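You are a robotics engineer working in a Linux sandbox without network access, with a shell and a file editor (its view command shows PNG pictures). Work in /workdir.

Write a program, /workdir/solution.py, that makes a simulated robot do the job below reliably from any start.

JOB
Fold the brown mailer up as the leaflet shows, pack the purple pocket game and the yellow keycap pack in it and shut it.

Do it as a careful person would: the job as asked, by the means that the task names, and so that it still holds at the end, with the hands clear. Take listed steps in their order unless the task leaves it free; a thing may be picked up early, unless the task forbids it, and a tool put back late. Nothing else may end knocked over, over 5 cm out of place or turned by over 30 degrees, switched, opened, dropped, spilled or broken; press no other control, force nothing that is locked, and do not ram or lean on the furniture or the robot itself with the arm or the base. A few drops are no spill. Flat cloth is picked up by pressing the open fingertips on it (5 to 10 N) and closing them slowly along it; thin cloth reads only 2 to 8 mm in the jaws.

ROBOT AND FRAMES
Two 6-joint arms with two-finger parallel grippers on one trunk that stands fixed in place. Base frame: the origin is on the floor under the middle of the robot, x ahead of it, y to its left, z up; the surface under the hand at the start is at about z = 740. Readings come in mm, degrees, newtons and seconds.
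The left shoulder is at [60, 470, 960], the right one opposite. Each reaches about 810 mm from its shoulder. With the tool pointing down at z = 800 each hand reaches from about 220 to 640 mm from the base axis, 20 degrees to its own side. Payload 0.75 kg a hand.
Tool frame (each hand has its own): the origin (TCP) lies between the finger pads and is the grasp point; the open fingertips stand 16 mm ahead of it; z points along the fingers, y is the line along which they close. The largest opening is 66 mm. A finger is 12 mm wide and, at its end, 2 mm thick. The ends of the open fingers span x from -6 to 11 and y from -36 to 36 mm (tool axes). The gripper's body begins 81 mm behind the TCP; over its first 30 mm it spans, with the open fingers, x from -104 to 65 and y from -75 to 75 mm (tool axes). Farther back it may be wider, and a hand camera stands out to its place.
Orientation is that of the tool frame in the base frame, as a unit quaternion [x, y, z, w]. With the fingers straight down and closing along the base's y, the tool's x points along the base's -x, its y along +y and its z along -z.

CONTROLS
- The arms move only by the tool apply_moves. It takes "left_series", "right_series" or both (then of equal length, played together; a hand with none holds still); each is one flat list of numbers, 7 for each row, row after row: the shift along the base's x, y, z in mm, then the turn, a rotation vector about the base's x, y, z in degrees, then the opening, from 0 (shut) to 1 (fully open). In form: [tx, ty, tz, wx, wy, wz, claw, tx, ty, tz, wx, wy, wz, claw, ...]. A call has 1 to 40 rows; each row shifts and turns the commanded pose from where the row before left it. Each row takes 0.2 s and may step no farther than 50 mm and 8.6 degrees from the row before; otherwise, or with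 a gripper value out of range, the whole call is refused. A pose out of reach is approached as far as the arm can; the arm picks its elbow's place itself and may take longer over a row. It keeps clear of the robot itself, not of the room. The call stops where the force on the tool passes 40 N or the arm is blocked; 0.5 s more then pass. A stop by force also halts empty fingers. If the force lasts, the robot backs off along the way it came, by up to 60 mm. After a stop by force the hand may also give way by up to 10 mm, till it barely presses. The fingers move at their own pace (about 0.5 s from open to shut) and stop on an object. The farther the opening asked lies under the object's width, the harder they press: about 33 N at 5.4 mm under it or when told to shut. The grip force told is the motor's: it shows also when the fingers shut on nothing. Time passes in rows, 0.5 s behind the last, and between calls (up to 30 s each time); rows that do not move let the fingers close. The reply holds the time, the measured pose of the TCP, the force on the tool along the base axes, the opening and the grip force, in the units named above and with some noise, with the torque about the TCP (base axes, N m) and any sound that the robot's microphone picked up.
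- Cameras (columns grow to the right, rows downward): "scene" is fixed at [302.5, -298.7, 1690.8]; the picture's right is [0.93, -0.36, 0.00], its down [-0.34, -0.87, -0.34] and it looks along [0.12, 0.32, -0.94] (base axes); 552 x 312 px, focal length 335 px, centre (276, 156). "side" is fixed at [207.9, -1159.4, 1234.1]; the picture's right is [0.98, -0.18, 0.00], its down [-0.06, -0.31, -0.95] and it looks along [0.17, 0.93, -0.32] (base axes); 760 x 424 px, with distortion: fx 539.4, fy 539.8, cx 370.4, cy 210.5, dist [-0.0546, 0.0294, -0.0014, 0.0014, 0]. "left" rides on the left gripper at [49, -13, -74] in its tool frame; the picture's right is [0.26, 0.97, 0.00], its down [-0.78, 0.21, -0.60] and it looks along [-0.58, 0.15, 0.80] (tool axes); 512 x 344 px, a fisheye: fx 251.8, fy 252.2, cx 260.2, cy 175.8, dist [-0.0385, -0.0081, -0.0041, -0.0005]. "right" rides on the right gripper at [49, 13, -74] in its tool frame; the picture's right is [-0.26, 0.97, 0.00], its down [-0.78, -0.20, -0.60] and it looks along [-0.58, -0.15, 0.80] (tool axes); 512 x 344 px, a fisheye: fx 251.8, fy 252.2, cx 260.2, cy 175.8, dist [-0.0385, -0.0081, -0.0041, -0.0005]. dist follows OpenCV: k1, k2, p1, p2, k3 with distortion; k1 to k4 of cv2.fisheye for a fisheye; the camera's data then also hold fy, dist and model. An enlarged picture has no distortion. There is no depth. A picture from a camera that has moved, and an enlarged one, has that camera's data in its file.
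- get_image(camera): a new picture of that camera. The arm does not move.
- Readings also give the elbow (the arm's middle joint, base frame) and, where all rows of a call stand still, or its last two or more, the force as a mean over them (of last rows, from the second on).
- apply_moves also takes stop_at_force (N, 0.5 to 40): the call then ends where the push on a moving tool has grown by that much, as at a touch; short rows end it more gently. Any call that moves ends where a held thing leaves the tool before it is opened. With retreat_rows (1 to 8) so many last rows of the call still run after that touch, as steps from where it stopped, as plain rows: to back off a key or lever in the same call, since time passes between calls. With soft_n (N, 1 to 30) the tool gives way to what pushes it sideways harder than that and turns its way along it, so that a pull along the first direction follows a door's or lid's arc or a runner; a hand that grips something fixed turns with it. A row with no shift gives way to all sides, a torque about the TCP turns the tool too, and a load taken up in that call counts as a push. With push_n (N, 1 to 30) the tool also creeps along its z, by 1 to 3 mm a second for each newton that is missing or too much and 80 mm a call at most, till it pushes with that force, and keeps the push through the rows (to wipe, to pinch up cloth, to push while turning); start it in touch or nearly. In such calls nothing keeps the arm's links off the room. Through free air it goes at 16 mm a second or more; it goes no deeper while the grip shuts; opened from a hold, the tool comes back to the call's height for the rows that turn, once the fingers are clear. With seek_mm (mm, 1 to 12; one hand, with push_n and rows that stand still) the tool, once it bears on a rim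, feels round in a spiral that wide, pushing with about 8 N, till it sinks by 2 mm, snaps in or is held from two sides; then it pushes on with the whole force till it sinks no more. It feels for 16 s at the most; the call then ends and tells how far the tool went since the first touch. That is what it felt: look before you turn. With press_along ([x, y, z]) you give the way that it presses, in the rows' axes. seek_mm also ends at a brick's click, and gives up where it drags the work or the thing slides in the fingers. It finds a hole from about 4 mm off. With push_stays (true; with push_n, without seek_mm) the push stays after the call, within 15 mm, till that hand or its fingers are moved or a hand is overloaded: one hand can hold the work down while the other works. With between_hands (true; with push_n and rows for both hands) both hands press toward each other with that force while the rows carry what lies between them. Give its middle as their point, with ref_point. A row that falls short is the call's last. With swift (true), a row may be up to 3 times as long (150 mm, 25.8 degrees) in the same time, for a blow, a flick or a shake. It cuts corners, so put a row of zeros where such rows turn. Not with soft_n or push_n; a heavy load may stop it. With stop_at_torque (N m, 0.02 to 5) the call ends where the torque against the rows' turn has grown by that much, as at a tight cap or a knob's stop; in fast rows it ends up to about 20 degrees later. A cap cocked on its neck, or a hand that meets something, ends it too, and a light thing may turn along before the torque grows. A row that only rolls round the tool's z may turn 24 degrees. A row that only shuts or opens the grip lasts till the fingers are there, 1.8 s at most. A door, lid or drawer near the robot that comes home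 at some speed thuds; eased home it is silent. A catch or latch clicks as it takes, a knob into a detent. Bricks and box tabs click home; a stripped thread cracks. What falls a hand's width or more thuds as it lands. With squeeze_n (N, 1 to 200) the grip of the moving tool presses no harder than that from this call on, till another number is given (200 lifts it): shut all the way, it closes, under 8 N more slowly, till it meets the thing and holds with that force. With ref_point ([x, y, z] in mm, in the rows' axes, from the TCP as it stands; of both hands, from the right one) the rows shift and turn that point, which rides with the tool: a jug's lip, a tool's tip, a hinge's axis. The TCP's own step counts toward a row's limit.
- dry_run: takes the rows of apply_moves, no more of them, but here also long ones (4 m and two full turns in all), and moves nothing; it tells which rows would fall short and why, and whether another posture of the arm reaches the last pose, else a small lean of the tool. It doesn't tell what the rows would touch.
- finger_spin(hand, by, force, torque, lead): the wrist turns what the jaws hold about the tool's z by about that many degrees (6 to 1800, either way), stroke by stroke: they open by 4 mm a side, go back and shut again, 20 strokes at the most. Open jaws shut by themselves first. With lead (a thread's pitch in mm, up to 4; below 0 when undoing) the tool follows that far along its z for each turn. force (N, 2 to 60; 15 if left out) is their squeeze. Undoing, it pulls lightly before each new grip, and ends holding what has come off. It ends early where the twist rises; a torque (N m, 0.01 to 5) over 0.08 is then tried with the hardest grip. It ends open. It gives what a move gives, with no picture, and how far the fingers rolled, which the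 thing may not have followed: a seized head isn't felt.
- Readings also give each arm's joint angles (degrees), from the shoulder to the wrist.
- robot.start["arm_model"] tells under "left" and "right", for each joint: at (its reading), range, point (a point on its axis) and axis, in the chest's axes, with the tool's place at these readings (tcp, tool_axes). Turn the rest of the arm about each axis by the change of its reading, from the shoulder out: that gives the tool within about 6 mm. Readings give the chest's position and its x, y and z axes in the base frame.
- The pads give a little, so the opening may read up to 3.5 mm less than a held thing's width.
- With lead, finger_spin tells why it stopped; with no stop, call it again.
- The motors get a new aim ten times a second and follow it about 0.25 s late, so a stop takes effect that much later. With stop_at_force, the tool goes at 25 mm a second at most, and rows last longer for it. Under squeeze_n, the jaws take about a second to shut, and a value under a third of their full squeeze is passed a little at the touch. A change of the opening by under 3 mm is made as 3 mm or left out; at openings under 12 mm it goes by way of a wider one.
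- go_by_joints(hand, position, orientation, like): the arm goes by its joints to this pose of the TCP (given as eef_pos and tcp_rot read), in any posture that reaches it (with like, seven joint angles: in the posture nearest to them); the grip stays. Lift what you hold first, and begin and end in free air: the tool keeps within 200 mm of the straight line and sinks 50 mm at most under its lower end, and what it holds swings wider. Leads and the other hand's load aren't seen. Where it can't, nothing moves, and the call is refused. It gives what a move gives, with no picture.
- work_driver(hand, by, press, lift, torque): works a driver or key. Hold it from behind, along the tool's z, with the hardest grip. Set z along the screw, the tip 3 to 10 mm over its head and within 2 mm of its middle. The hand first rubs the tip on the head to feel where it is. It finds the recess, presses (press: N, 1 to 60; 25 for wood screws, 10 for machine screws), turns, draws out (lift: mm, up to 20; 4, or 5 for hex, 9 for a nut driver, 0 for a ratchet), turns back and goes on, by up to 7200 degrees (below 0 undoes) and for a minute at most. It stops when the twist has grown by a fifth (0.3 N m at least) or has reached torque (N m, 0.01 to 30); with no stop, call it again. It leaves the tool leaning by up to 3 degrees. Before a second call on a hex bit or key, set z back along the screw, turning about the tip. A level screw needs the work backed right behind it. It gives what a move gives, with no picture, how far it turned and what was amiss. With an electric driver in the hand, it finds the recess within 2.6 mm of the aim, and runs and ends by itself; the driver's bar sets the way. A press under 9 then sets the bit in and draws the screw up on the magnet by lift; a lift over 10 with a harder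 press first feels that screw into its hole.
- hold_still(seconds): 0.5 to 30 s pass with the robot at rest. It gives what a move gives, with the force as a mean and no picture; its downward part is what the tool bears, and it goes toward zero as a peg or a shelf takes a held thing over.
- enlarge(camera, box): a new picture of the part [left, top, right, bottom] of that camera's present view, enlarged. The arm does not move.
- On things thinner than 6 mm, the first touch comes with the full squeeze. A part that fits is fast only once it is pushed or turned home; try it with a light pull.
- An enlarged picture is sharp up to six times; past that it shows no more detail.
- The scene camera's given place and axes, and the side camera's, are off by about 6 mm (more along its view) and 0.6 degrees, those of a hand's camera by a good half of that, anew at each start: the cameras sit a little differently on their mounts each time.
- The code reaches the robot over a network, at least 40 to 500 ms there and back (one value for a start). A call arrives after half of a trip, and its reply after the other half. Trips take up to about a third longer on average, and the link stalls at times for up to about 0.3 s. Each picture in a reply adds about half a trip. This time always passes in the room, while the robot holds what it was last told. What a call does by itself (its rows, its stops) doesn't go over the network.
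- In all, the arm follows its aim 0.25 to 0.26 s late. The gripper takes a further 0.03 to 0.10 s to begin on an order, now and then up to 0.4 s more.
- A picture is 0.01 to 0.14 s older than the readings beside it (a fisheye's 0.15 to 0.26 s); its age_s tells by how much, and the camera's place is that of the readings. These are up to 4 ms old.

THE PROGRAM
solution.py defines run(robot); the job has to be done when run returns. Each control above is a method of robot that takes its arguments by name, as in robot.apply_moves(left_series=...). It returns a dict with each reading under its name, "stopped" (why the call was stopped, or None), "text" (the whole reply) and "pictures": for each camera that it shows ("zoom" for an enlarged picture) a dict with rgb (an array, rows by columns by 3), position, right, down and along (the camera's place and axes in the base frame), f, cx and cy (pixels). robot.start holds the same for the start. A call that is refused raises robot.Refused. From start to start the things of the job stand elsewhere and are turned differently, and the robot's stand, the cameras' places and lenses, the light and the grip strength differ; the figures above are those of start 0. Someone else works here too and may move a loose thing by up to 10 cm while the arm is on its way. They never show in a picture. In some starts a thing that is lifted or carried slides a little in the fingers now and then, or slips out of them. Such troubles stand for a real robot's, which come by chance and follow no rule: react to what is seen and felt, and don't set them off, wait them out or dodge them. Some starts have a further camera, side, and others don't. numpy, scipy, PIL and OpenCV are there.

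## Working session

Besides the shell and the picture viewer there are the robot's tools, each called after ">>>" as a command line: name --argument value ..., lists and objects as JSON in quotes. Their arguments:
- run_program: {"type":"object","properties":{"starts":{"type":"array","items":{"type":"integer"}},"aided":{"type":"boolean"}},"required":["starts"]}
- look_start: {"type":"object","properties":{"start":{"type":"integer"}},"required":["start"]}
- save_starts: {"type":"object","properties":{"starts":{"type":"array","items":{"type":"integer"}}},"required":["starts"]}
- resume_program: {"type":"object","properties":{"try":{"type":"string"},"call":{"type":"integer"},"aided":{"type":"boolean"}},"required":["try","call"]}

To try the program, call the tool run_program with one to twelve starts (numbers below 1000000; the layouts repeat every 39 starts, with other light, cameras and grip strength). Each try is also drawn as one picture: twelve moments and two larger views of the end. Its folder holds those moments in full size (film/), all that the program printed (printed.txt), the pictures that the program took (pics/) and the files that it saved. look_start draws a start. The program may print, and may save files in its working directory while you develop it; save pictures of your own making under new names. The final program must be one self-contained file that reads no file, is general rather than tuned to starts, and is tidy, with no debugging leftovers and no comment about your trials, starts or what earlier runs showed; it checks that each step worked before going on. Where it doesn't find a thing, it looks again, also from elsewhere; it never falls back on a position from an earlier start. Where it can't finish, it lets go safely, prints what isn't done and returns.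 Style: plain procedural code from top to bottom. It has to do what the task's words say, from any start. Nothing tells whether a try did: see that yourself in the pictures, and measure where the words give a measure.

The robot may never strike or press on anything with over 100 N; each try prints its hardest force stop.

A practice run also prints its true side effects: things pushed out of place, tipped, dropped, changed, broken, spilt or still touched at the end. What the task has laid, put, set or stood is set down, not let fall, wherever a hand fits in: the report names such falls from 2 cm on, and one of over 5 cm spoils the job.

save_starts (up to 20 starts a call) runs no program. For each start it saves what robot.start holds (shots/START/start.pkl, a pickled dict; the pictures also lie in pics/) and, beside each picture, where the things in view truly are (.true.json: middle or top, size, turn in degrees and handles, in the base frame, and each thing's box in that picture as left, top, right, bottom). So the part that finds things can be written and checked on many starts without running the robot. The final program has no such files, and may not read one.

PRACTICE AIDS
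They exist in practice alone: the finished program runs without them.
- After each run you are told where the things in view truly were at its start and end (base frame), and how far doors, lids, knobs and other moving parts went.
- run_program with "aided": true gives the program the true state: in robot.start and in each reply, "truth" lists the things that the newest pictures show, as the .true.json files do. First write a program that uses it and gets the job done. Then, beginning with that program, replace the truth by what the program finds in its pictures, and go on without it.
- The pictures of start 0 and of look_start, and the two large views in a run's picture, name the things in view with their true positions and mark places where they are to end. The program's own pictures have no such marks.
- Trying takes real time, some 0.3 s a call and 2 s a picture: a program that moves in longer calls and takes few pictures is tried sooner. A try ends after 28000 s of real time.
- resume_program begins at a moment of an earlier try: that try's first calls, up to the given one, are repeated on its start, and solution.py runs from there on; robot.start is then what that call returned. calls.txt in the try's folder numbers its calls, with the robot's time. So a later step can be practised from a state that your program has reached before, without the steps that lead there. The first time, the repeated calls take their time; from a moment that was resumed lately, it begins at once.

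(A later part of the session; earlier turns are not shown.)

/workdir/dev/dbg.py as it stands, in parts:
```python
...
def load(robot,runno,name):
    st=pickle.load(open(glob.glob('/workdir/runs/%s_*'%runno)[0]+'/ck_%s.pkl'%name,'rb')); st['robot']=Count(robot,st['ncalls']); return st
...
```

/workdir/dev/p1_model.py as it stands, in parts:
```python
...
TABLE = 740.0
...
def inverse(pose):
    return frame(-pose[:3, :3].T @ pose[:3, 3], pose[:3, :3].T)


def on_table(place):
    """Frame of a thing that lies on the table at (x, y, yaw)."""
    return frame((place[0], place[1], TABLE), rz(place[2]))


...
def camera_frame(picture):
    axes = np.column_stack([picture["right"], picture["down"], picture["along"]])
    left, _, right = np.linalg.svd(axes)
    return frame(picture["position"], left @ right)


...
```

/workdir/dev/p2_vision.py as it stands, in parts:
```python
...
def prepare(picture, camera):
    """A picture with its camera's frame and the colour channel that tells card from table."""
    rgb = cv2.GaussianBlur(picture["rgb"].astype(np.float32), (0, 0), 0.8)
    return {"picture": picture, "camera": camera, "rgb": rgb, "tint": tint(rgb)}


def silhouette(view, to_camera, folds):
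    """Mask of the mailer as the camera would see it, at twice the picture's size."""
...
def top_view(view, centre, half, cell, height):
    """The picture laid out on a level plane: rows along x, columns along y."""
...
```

View /workdir/dev/m.png

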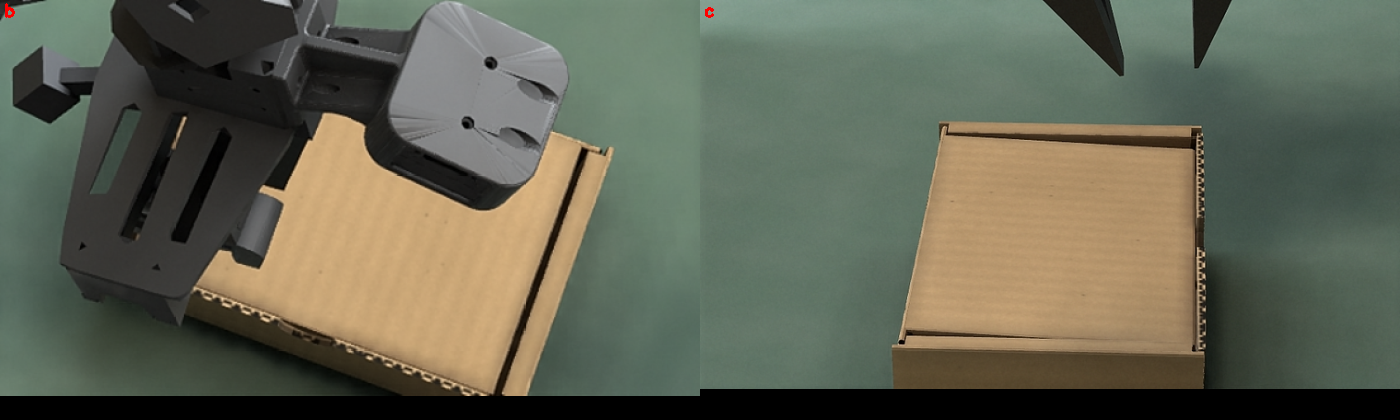

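```bash
cd /workdir; ls shots/0 shots/0/pics; python3 - <<'E'
import json,glob,collections
C=collections.Counter()
for i in range(39):
    for f in glob.glob('shots/%d/pics/*scene*.true.json'%i):
        t=json.load(open(f)); t=t if isinstance(t,list) else t['things']
        for x in t: C[x['name']]+=1
print(C)
E
cat dev/tab.py; cat dev/cal2.py
```

```text
shots/0:
pics
start.pkl

shots/0/pics:
000_left.json
000_left.png
000_left.true.json
000_right.json
000_right.png
000_right.true.json
000_scene.json
000_scene.png
000_scene.true.json
000_side.json
000_side.png
000_side.true.json
Counter({'brown mailer': 39, 'purple pocket game': 39, 'brown mailer inside': 39, 'yellow keycap pack': 39, 'brown mailer right inner wall': 36, 'brown mailer right wall top': 36, 'brown mailer left wall top': 35, 'brown mailer left outer wall': 35, 'brown mailer left inner wall': 35, 'brown mailer left back ear': 34, 'brown mailer back wall': 34, 'brown mailer right back ear': 34, 'brown mailer right outer wall': 33, 'brown mailer left lid wing': 27, 'brown mailer left front ear': 26, 'brown mailer right lid wing': 25, 'brown mailer right front ear': 24, 'brown mailer front wall': 22, 'brown mailer lid': 21, 'brown mailer tuck flap': 10, 'mailer leaflet': 1})
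import json,glob,pickle,numpy as np
for s in range(39):
    T={}
    for f in glob.glob(f'shots/{s}/pics/*.true.json'):
        for t in json.load(open(f))['things']: T[t['name']]=t
    d=pickle.load(open(f'shots/{s}/start.pkl','rb'))
    print(s,[ (n,t['centre'],t['size'],t['yaw']) for n,t in T.items() if 'size' in t and 'centre' in t], list(d['pictures']), d['left_eef_pos'], d['right_eef_pos'], d['arm_model']['left']['point'][0], d['chest position'])
print(T.keys())
import sys,pickle
exec(open('/workdir/dev/p1_model.py').read())
from scipy.optimize import least_squares
J=[0,1,3,4,5,6]
def fk(m,q):
    T=frame((0,0,960.)); ax=[]
    for j in J:
        a=np.array(m['axis'][j]); a=a/np.linalg.norm(a); p=np.array(m['point'][j])
        ax.append((carry(T,p),T[:3,:3]@a))
        T=T@hinge(p,a,q[j]-m['at'][j])
    A=np.array(m['tool_axes']).T; u,_,v=np.linalg.svd(A)
    return T@frame(m['tcp'],u@v),ax
def grav(T,ax):
    # gravity torques with rough masses
    ms=[(1,0.8,(ax[1][0]+ax[2][0])/2),(2,0.5,(ax[2][0]*1.2+ax[4][0]*.8)/2),(3,0.4,ax[4][0]*0.7+ax[2][0]*.3),(5,0.6,carry(T,[-12,0,-125]))]
    return np.array([sum(np.cross(c-ax[j][0],[0,0,-9.81e-3*mm])@ax[j][1] for k,mm,c in ms if k>=j) for j in range(6)])
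for d in sys.argv[1:]:
    am,res=pickle.load(open(d+'/cal.pkl','rb'))
    for h in HANDS:
        D=[r for r in res if r[0]==h]; E=[];rows=[]
        for _,l,camr,camt,f,cmd in D:
            T,ax=fk(am[h],l[h+'_joint angles']); tool=frame(l[h+'_eef_pos'],Rot.from_quat(l[h+'_tcp_rot']).as_matrix())
            E.append(np.r_[T[:3,3]-tool[:3,3],turn_vector(T[:3,:3]@tool[:3,:3].T)])
            rows.append((tool,ax,grav(T,ax),camr,camt,np.linalg.cholesky(f['information']).T))
        print(d,h,'fk err',np.abs(E).max(0).round(2))
        def pred(x,r):
            tool,ax,g,camr,camt,L=r
            dq=x[:6]+x[12:18]*g+x[18:24]*np.tanh(g/0.03)
            T=np.eye(4)
            for (p,a),t in zip(ax,dq): T=T@hinge(p,a,t)
            return frame(x[24:27],turn(x[27:30]))@T@camr@frame(x[6:9],turn(x[9:12]))
        def res_(x,sp):
            o=[]
            for r in rows:
                e=inverse(r[4])@pred(x,r); o.append(r[5]@np.r_[e[:3,3],turn_vector(e[:3,:3])])
            return np.r_[np.concatenate(o)*2,x/sp]
        for name,sp in(('off',[3]*6+[3]*3+[.5]*3+[1e-4]*18),('off+sag',[3]*6+[3]*3+[.5]*3+[1]*6+[1e-4]*12),('off+sag+play',[3]*6+[3]*3+[.5]*3+[1]*12+[1e-4]*6),('all',[3]*6+[3]*3+[.5]*3+[1]*12+[3]*3+[.3]*3)):
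            s=least_squares(res_,np.zeros(30),args=(np.array(sp),),x_scale=np.array(sp))
            te=[]
            for r in rows:
                tp=carry(inverse(r[3])@r[0],[0,0,16]); te.append(carry(pred(s.x,r),tp)-carry(r[4],tp))
            print(' ',name,'cost %.0f'%s.cost,'tip rms',np.sqrt(np.mean(np.square(te),0)).round(2),'dq',s.x[:6].round(1),'mount',s.x[6:12].round(1),'sag',s.x[12:18].round(2),'play',s.x[18:24].round(2),s.x[24:].round(1) if name=='all' else '')
```

```bash
cd /workdir; cat > dev/tops.py <<'E'
import sys,pickle,glob
for _f in sorted(glob.glob('/workdir/dev/p[12]_*.py')): exec(open(_f).read())
ims=[]
for i in map(int,sys.argv[1:]):
    s=pickle.load(open('/workdir/shots/%d/start.pkl'%i,'rb')); p=s['pictures']['scene']; v=prepare(p,camera_frame(p))
    t=top_view(v,(450,0),800,4,TABLE)[::-1,::-1][75:325].astype(np.uint8).copy()
    P=lambda x,y:(int(200-y/4),int(125-(x-450)/4))
    for x in (178,385): cv2.line(t,P(x,-340),P(x,340),(255,0,0),1)
    for y in (-340,340): cv2.line(t,P(178,y),P(520,y),(255,0,0),1)
    cv2.putText(t,'%d cam %d,%d'%(i,*p['position'][:2]),(3,243),0,.45,(255,255,0),1); ims.append(t)
while len(ims)%4: ims.append(0*ims[0])
cv2.imwrite('/workdir/dev/m.png',np.vstack([np.hstack(ims[i:i+4]) for i in range(0,len(ims),4)])[:,:,::-1])
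E
python3 dev/tops.py $(seq 0 19)
```

```text
(no output)
```

View /workdir/dev/m.png

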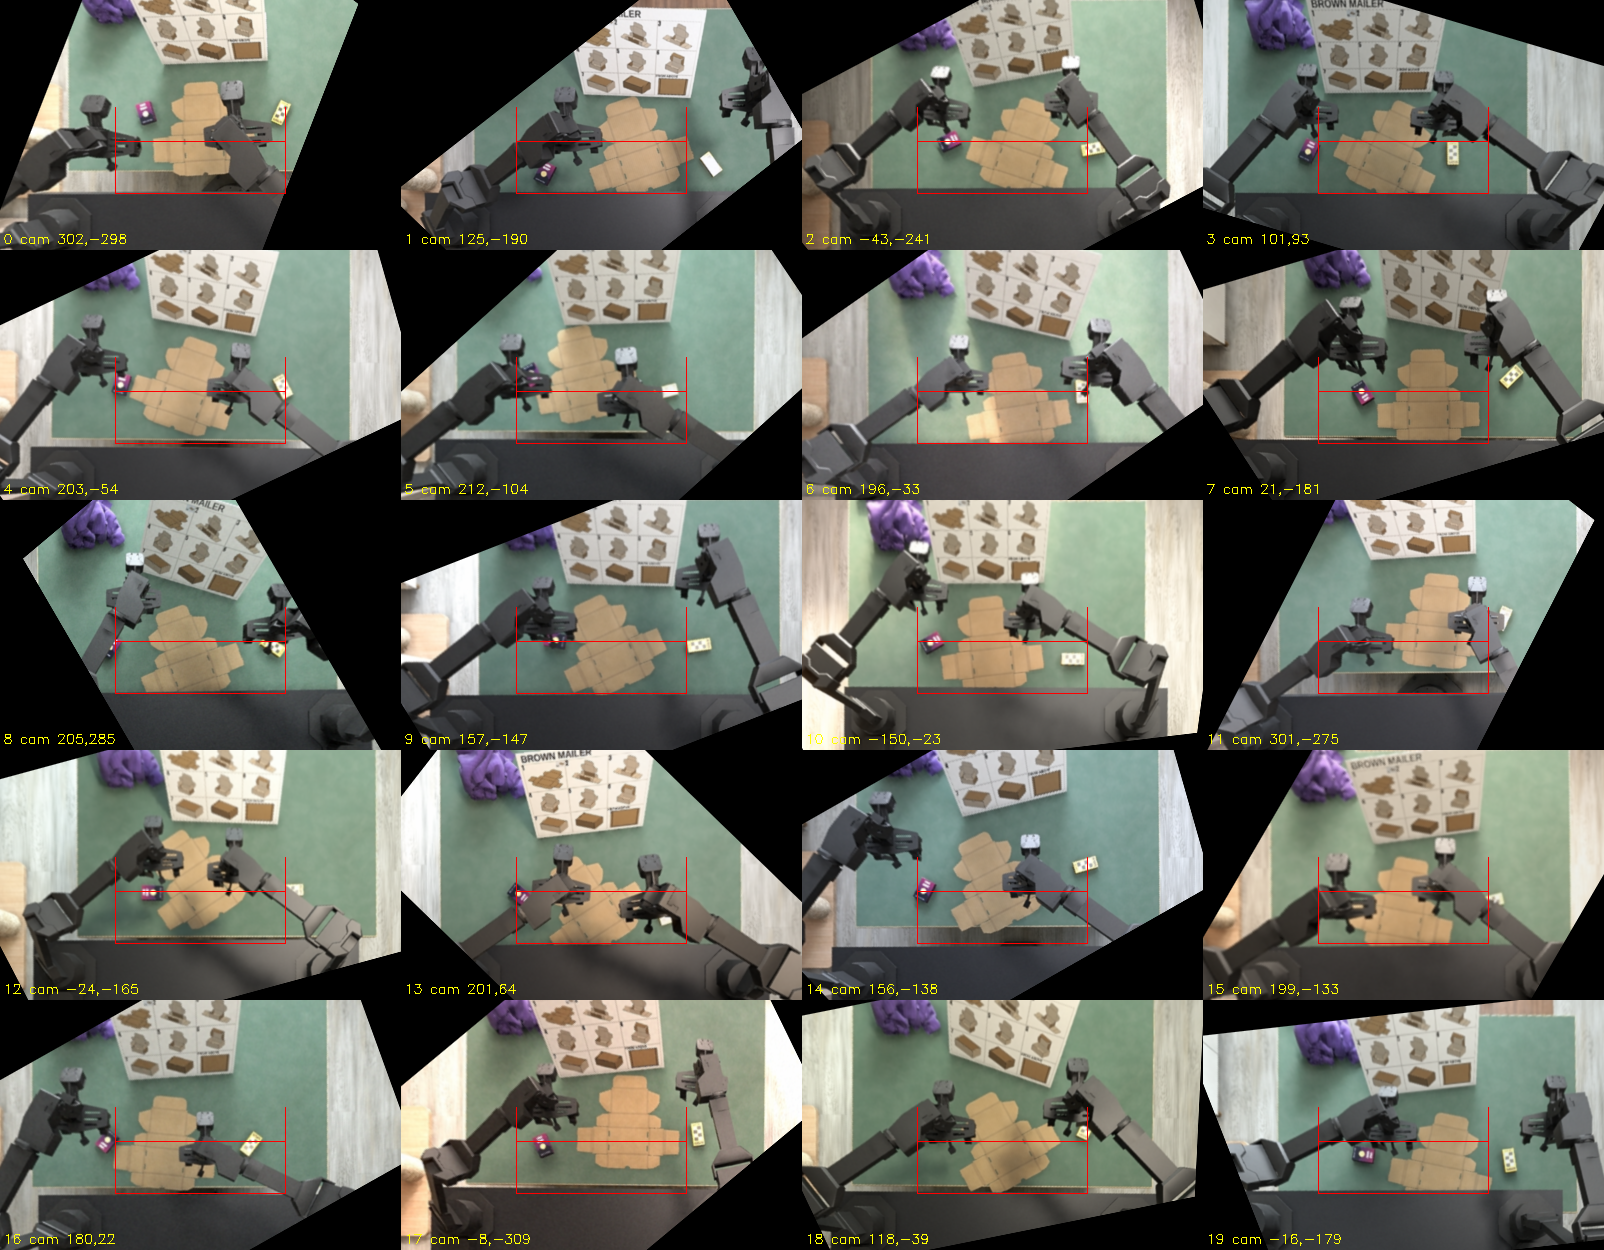

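```bash
cd /workdir; python3 dev/tops.py $(seq 20 38); grep -l "mailer leaflet" shots/*/pics/*.true.json | head -3; python3 - <<'E'
import json,glob,pickle,numpy as np
for f in glob.glob('shots/*/pics/*.true.json'):
    for t in json.load(open(f))['things']:
        if 'leaflet' in t['name']: print(f,t); break
E
python3 - <<'E'
import pickle,numpy as np
A=[pickle.load(open('/workdir/shots/%d/start.pkl'%i,'rb')) for i in range(39)]
for k in('left_eef_pos','right_eef_pos','chest position'):
    v=np.array([a[k] for a in A]); print(k,v.min(0),v.max(0))
v=np.array([a['arm_model']['left']['point'][0] for a in A]); print(v.min(0),v.max(0)); print(sum('side' in a['pictures'] for a in A))
print(np.array([a['pictures']['side']['position'] for a in A if 'side' in a['pictures']]).round().astype(int).tolist())
print([round(a['pictures']['scene']['f']) for a in A],[round(a['pictures']['left']['f']) for a in A][:8])
E
```

```text
shots/38/pics/000_left.true.json
shots/38/pics/000_right.true.json
shots/38/pics/000_scene.true.json
shots/38/pics/000_side.true.json {'name': 'mailer leaflet', 'centre': [636.0, -12.0, 873.0], 'size': [420.0, 193.0, 265.0], 'yaw': -81.0, 'tilt': 0, 'foot_top_z': [740.0, 1005.0], 'box': [435, 81, 646, 289]}
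shots/38/pics/000_scene.true.json {'name': 'mailer leaflet', 'centre': [636.0, -12.0, 873.0], 'size': [420.0, 193.0, 265.0], 'yaw': -81.0, 'tilt': 0, 'foot_top_z': [740.0, 1005.0], 'box': [258, 0, 422, 101]}
shots/38/pics/000_right.true.json {'name': 'mailer leaflet', 'centre': [636.0, -12.0, 873.0], 'size': [420.0, 193.0, 265.0], 'yaw': -81.0, 'tilt': 0, 'foot_top_z': [740.0, 1005.0], 'box': [300, 69, 509, 314]}
shots/38/pics/000_left.true.json {'name': 'mailer leaflet', 'centre': [636.0, -12.0, 873.0], 'size': [420.0, 193.0, 265.0], 'yaw': -81.0, 'tilt': 0, 'foot_top_z': [740.0, 1005.0], 'box': [43, 147, 269, 347]}
left_eef_pos [270.4 -27.5 945.1] [ 435.7  415.7 1077.8]
right_eef_pos [ 270.1 -453.9  945.4] [ 453.7   -3.5 1076.5]
chest position [-2.000e-01 -1.000e-01  9.598e+02] [2.000e-01 2.000e-01 9.602e+02]
[ 60.  470.  -48.1] [ 60. 470. -48.]
39
[[208, -1159, 1234], [134, -946, 1202], [258, -914, 1110], [206, -705, 1108], [349, 813, 1197], [103, -727, 1184], [150, 746, 1226], [175, 695, 1104], [310, 1183, 1405], [333, 704, 1068], [87, -754, 1169], [120, 614, 1199], [211, -886, 1149], [1148, 920, 1183], [418, -854, 1116], [171, -866, 1042], [146, 870, 1137], [359, -898, 1179], [502, 825, 1110], [198, -935, 1202], [286, 731, 1228], [10, 26, 1743], [461, 751, 1137], [719, 750, 1107], [395, 870, 1182], [758, 1106, 1201], [382, -809, 1080], [172, 765, 1176], [322, -866, 1172], [364, -881, 1058], [198, -760, 1139], [360, -938, 1227], [238, 1116, 1392], [372, 863, 1158], [333, -943, 1050], [398, 855, 1248], [296, 914, 1235], [127, 736, 1132], [179, -841, 1225]]
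[335, 408, 429, 330, 329, 297, 286, 373, 406, 318, 429, 350, 429, 307, 338, 258, 298, 429, 350, 356, 308, 429, 348, 319, 337, 300, 411, 368, 397, 272, 366, 344, 348, 286, 297, 367, 272, 304, 343] [252, 252, 252, 252, 252, 252, 252, 252]
```

View /workdir/dev/m.png

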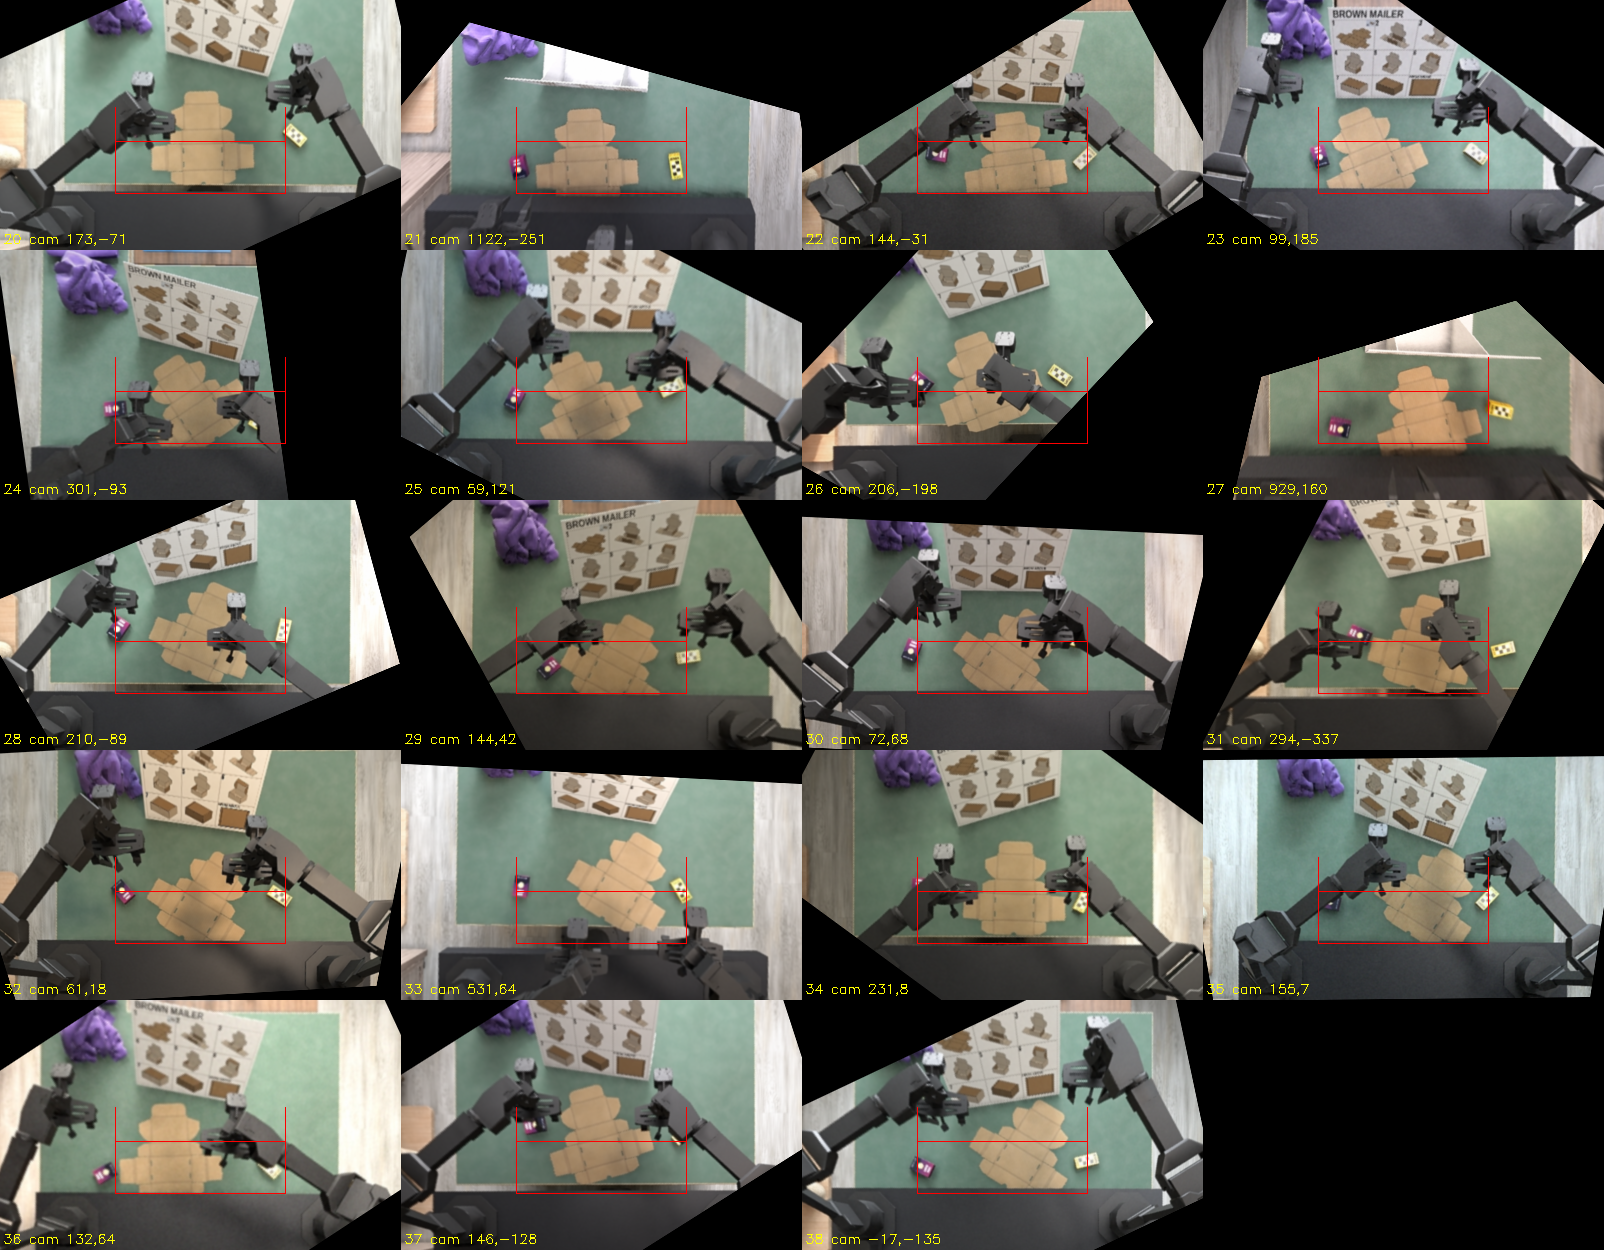

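```bash
cd /workdir
cat dev/e12.py | head -20; cat > dev/t2.py <<'E'
import sys,pickle,glob,json
for _f in sorted(glob.glob('/workdir/dev/p[12]_*.py')): exec(open(_f).read())
np.set_printoptions(suppress=True,linewidth=200,precision=3)
R={}
for i in range(39):
    s=pickle.load(open('/workdir/shots/%d/start.pkl'%i,'rb'))
    T={t['name']:t for t in json.load(open('/workdir/shots/%d/pics/000_scene.true.json'%i))['things']}; m=T['brown mailer']; M=on_table((*m['centre'][:2],m['yaw']+90))
    for c,p in s['pictures'].items():
        v=prepare(p,camera_frame(p)); mask=silhouette(v,inverse(v['camera'])@M,{})[::2,::2]
        near=cv2.dilate(mask,np.ones((61,61),np.uint8))>0; ok=v['rgb'].sum(-1)>150
        a=v['tint'][(mask>0)&ok]; b=v['tint'][near&(mask==0)&ok]
        if len(a)>500: R.setdefault(c,[]).append([i,np.percentile(a,70),np.percentile(b,30),np.median(v['rgb'][(mask>0)&ok].max(-1))])
for c,r in R.items():
    r=np.array(r); print(c,len(r),'card',np.percentile(r[:,1],[0,10,50,90,100]),'table',np.percentile(r[:,2],[0,10,50,90,100]),'span',np.percentile(r[:,1]-r[:,2],[0,10,50,90,100]),'bright',np.percentile(r[:,3],[0,50,100]))
print(s['pictures']['left'].keys())
E
python3 dev/t2.py; python3 -c "
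import pickle
o=pickle.load(open('/workdir/runs/065_start20/out.pkl','rb'))
for k,p in o.items(): print({a:(b.shape if a=='rgb' else b) for a,b in p.items()})
s=pickle.load(open('/workdir/shots/20/start.pkl','rb')); print({a:b for a,b in s['pictures']['scene'].items() if a!='rgb'}); print(s['left_tcp_rot'],s['left_joint angles'],s['left_eef_pos'])"
```

```text
def hook2(st,h,name,edge,R,angle=36,gap=5,w0=66,sq=8,down=16,bias=-2.6,push=0):
    out=np.cross([0,0,1],PANELS[name][2]); spot=np.array(edge)+out[:2]*(gap-w0)
    flat=hook_pose(name,spot,R,bias,w0)
    move(st,**{h:[at(st,shifted(flat,(0,0,30)),w0)]}); press_down(st,h,flat,w0,down); log=[tips(st,h,out)]
    F=np.array([0,0,-down])-push*out
    follow(st,{h:[at(st,shifted(flat,-out*gap/2*k),15,F) for k in (0,.3,.6,1,1)]},HANDS,squeeze_n=sq); log.append(tips(st,h,out))
    w=st['reply'][h+'_width']; a0=bias
    for a1 in (6,angle):
        poses=[hook_pose(name,spot,R,a,w) for a, in steps((a0,),(a1,),count=4 if a1<10 else 8)]; a0=a1
        follow(st,{h:[at(st,p,15,F*.8) for p in poses]},HANDS); log.append(tips(st,h,out)+' %.0f'%now(st,name))
    rest(st,4)
    follow(st,{h:[at(st,shifted(poses[-1],(0,0,up)),66) for up in (0,0,6,20,35)]},HANDS,squeeze_n=200)
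    print(h[0],name[-8:],*log,'rest',now(st,name),trueplace(st['reply']),st['reply']['stopped'] or '',sep='|')
def run(robot):
    robot=Count(robot); st=setup20(robot); p=lambda *a: P(st,*a)
    try:
        move(st,left=[row(p(0,420,260))],right=[row(p(0,-420,260))]); robot.get_image(camera='scene')
        for h,o in (HANDS,HANDS[::-1]):
            s=SIDE[h]
            for n,u,e,l,kw in ((('back ear',76,127.7,0,{}),('wing',171,119.5,-8,{}),('inner',0,201.7,0,{})) if s>0 else
scene 39 card [0.039 0.048 0.061 0.075 0.091] table [-0.071 -0.065 -0.054 -0.038 -0.029] span [0.102 0.11  0.114 0.118 0.121] bright [144.557 170.52  210.433]
right 39 card [0.023 0.04  0.058 0.075 0.116] table [-0.082 -0.065 -0.056 -0.041 -0.01 ] span [0.062 0.103 0.114 0.12  0.126] bright [127.267 206.51  254.364]
left 39 card [0.026 0.046 0.061 0.073 0.094] table [-0.072 -0.065 -0.053 -0.043 -0.028] span [0.081 0.105 0.116 0.12  0.122] bright [151.047 200.763 254.489]
side 39 card [0.027 0.045 0.061 0.075 0.101] table [-0.08  -0.07  -0.054 -0.041 -0.023] span [0.098 0.111 0.115 0.118 0.123] bright [147.327 185.81  217.862]
dict_keys(['position', 'right', 'down', 'along', 'f', 'cx', 'cy', 'fy', 'dist', 'model', 'age_s', 'rgb'])
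{'position': array([ 173.1,  -71.6, 1753. ]), 'right': array([ 0.417 , -0.9089,  0.    ]), 'down': array([-0.8843, -0.4057, -0.2311]), 'along': array([ 0.2101,  0.0964, -0.9729]), 'f': 2046.3, 'cx': 226.2, 'cy': 159.3, 'age_s': 0.046, 'rgb': (312, 552, 3)}
{'position': array([ 286.5,  731.3, 1228. ]), 'right': array([-0.9913, -0.1317,  0.    ]), 'down': array([-0.0612,  0.4602, -0.8857]), 'along': array([ 0.1167, -0.878 , -0.4642]), 'f': 2455.8, 'cx': 389.5, 'cy': 132.8, 'age_s': 0.031, 'rgb': (422, 760, 3)}
{'position': array([ 173.1,  -71.6, 1753. ]), 'right': array([ 0.417 , -0.9089,  0.    ]), 'down': array([-0.8843, -0.4057, -0.2311]), 'along': array([ 0.2101,  0.0964, -0.9729]), 'f': 308.3, 'cx': 276.0, 'cy': 156.0, 'age_s': 0.036}
[0.001, 1.0, 0.005, -0.004] [52.5, 20.0, 0.0, 66.3, 0.0, 94.4, 52.3] [337.6, 109.0, 1041.1]
```

```bash
cd /workdir; cat > dev/t2.py <<'E'
import sys,pickle,glob,json
for _f in sorted(glob.glob('/workdir/dev/p[12]_*.py')): exec(open(_f).read())
rows=[]
for name in('purple pocket game','yellow keycap pack'):
  for c in('scene','side'):
    ims=[]
    for i in range(39):
        s=pickle.load(open('/workdir/shots/%d/start.pkl'%i,'rb'))
        T={t['name']:t for t in json.load(open('/workdir/shots/%d/pics/000_scene.true.json'%i))['things']}; m=T[name]
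        p=s['pictures'][c]; v=prepare(p,camera_frame(p)); v['rgb']=p['rgb'].astype(np.float32)
        ims.append(top_view(v,m['centre'][:2],78,2,757)[::-1,::-1].astype(np.uint8))
    ims.append(0*ims[0]); rows+=[np.hstack(ims[:20]),np.hstack(ims[20:])]
cv2.imwrite('/workdir/dev/m.png',np.vstack(rows)[:,:,::-1])
E
python3 dev/t2.py; grep -h "hook(" runs/028_*/solution.py | tail -3
```

```text
def hook(state, hand, name, edge, rotation, angle, gap=5.0):
        hook(st,h,'front',(-109.5,s*45),R,28,gap=6)
```

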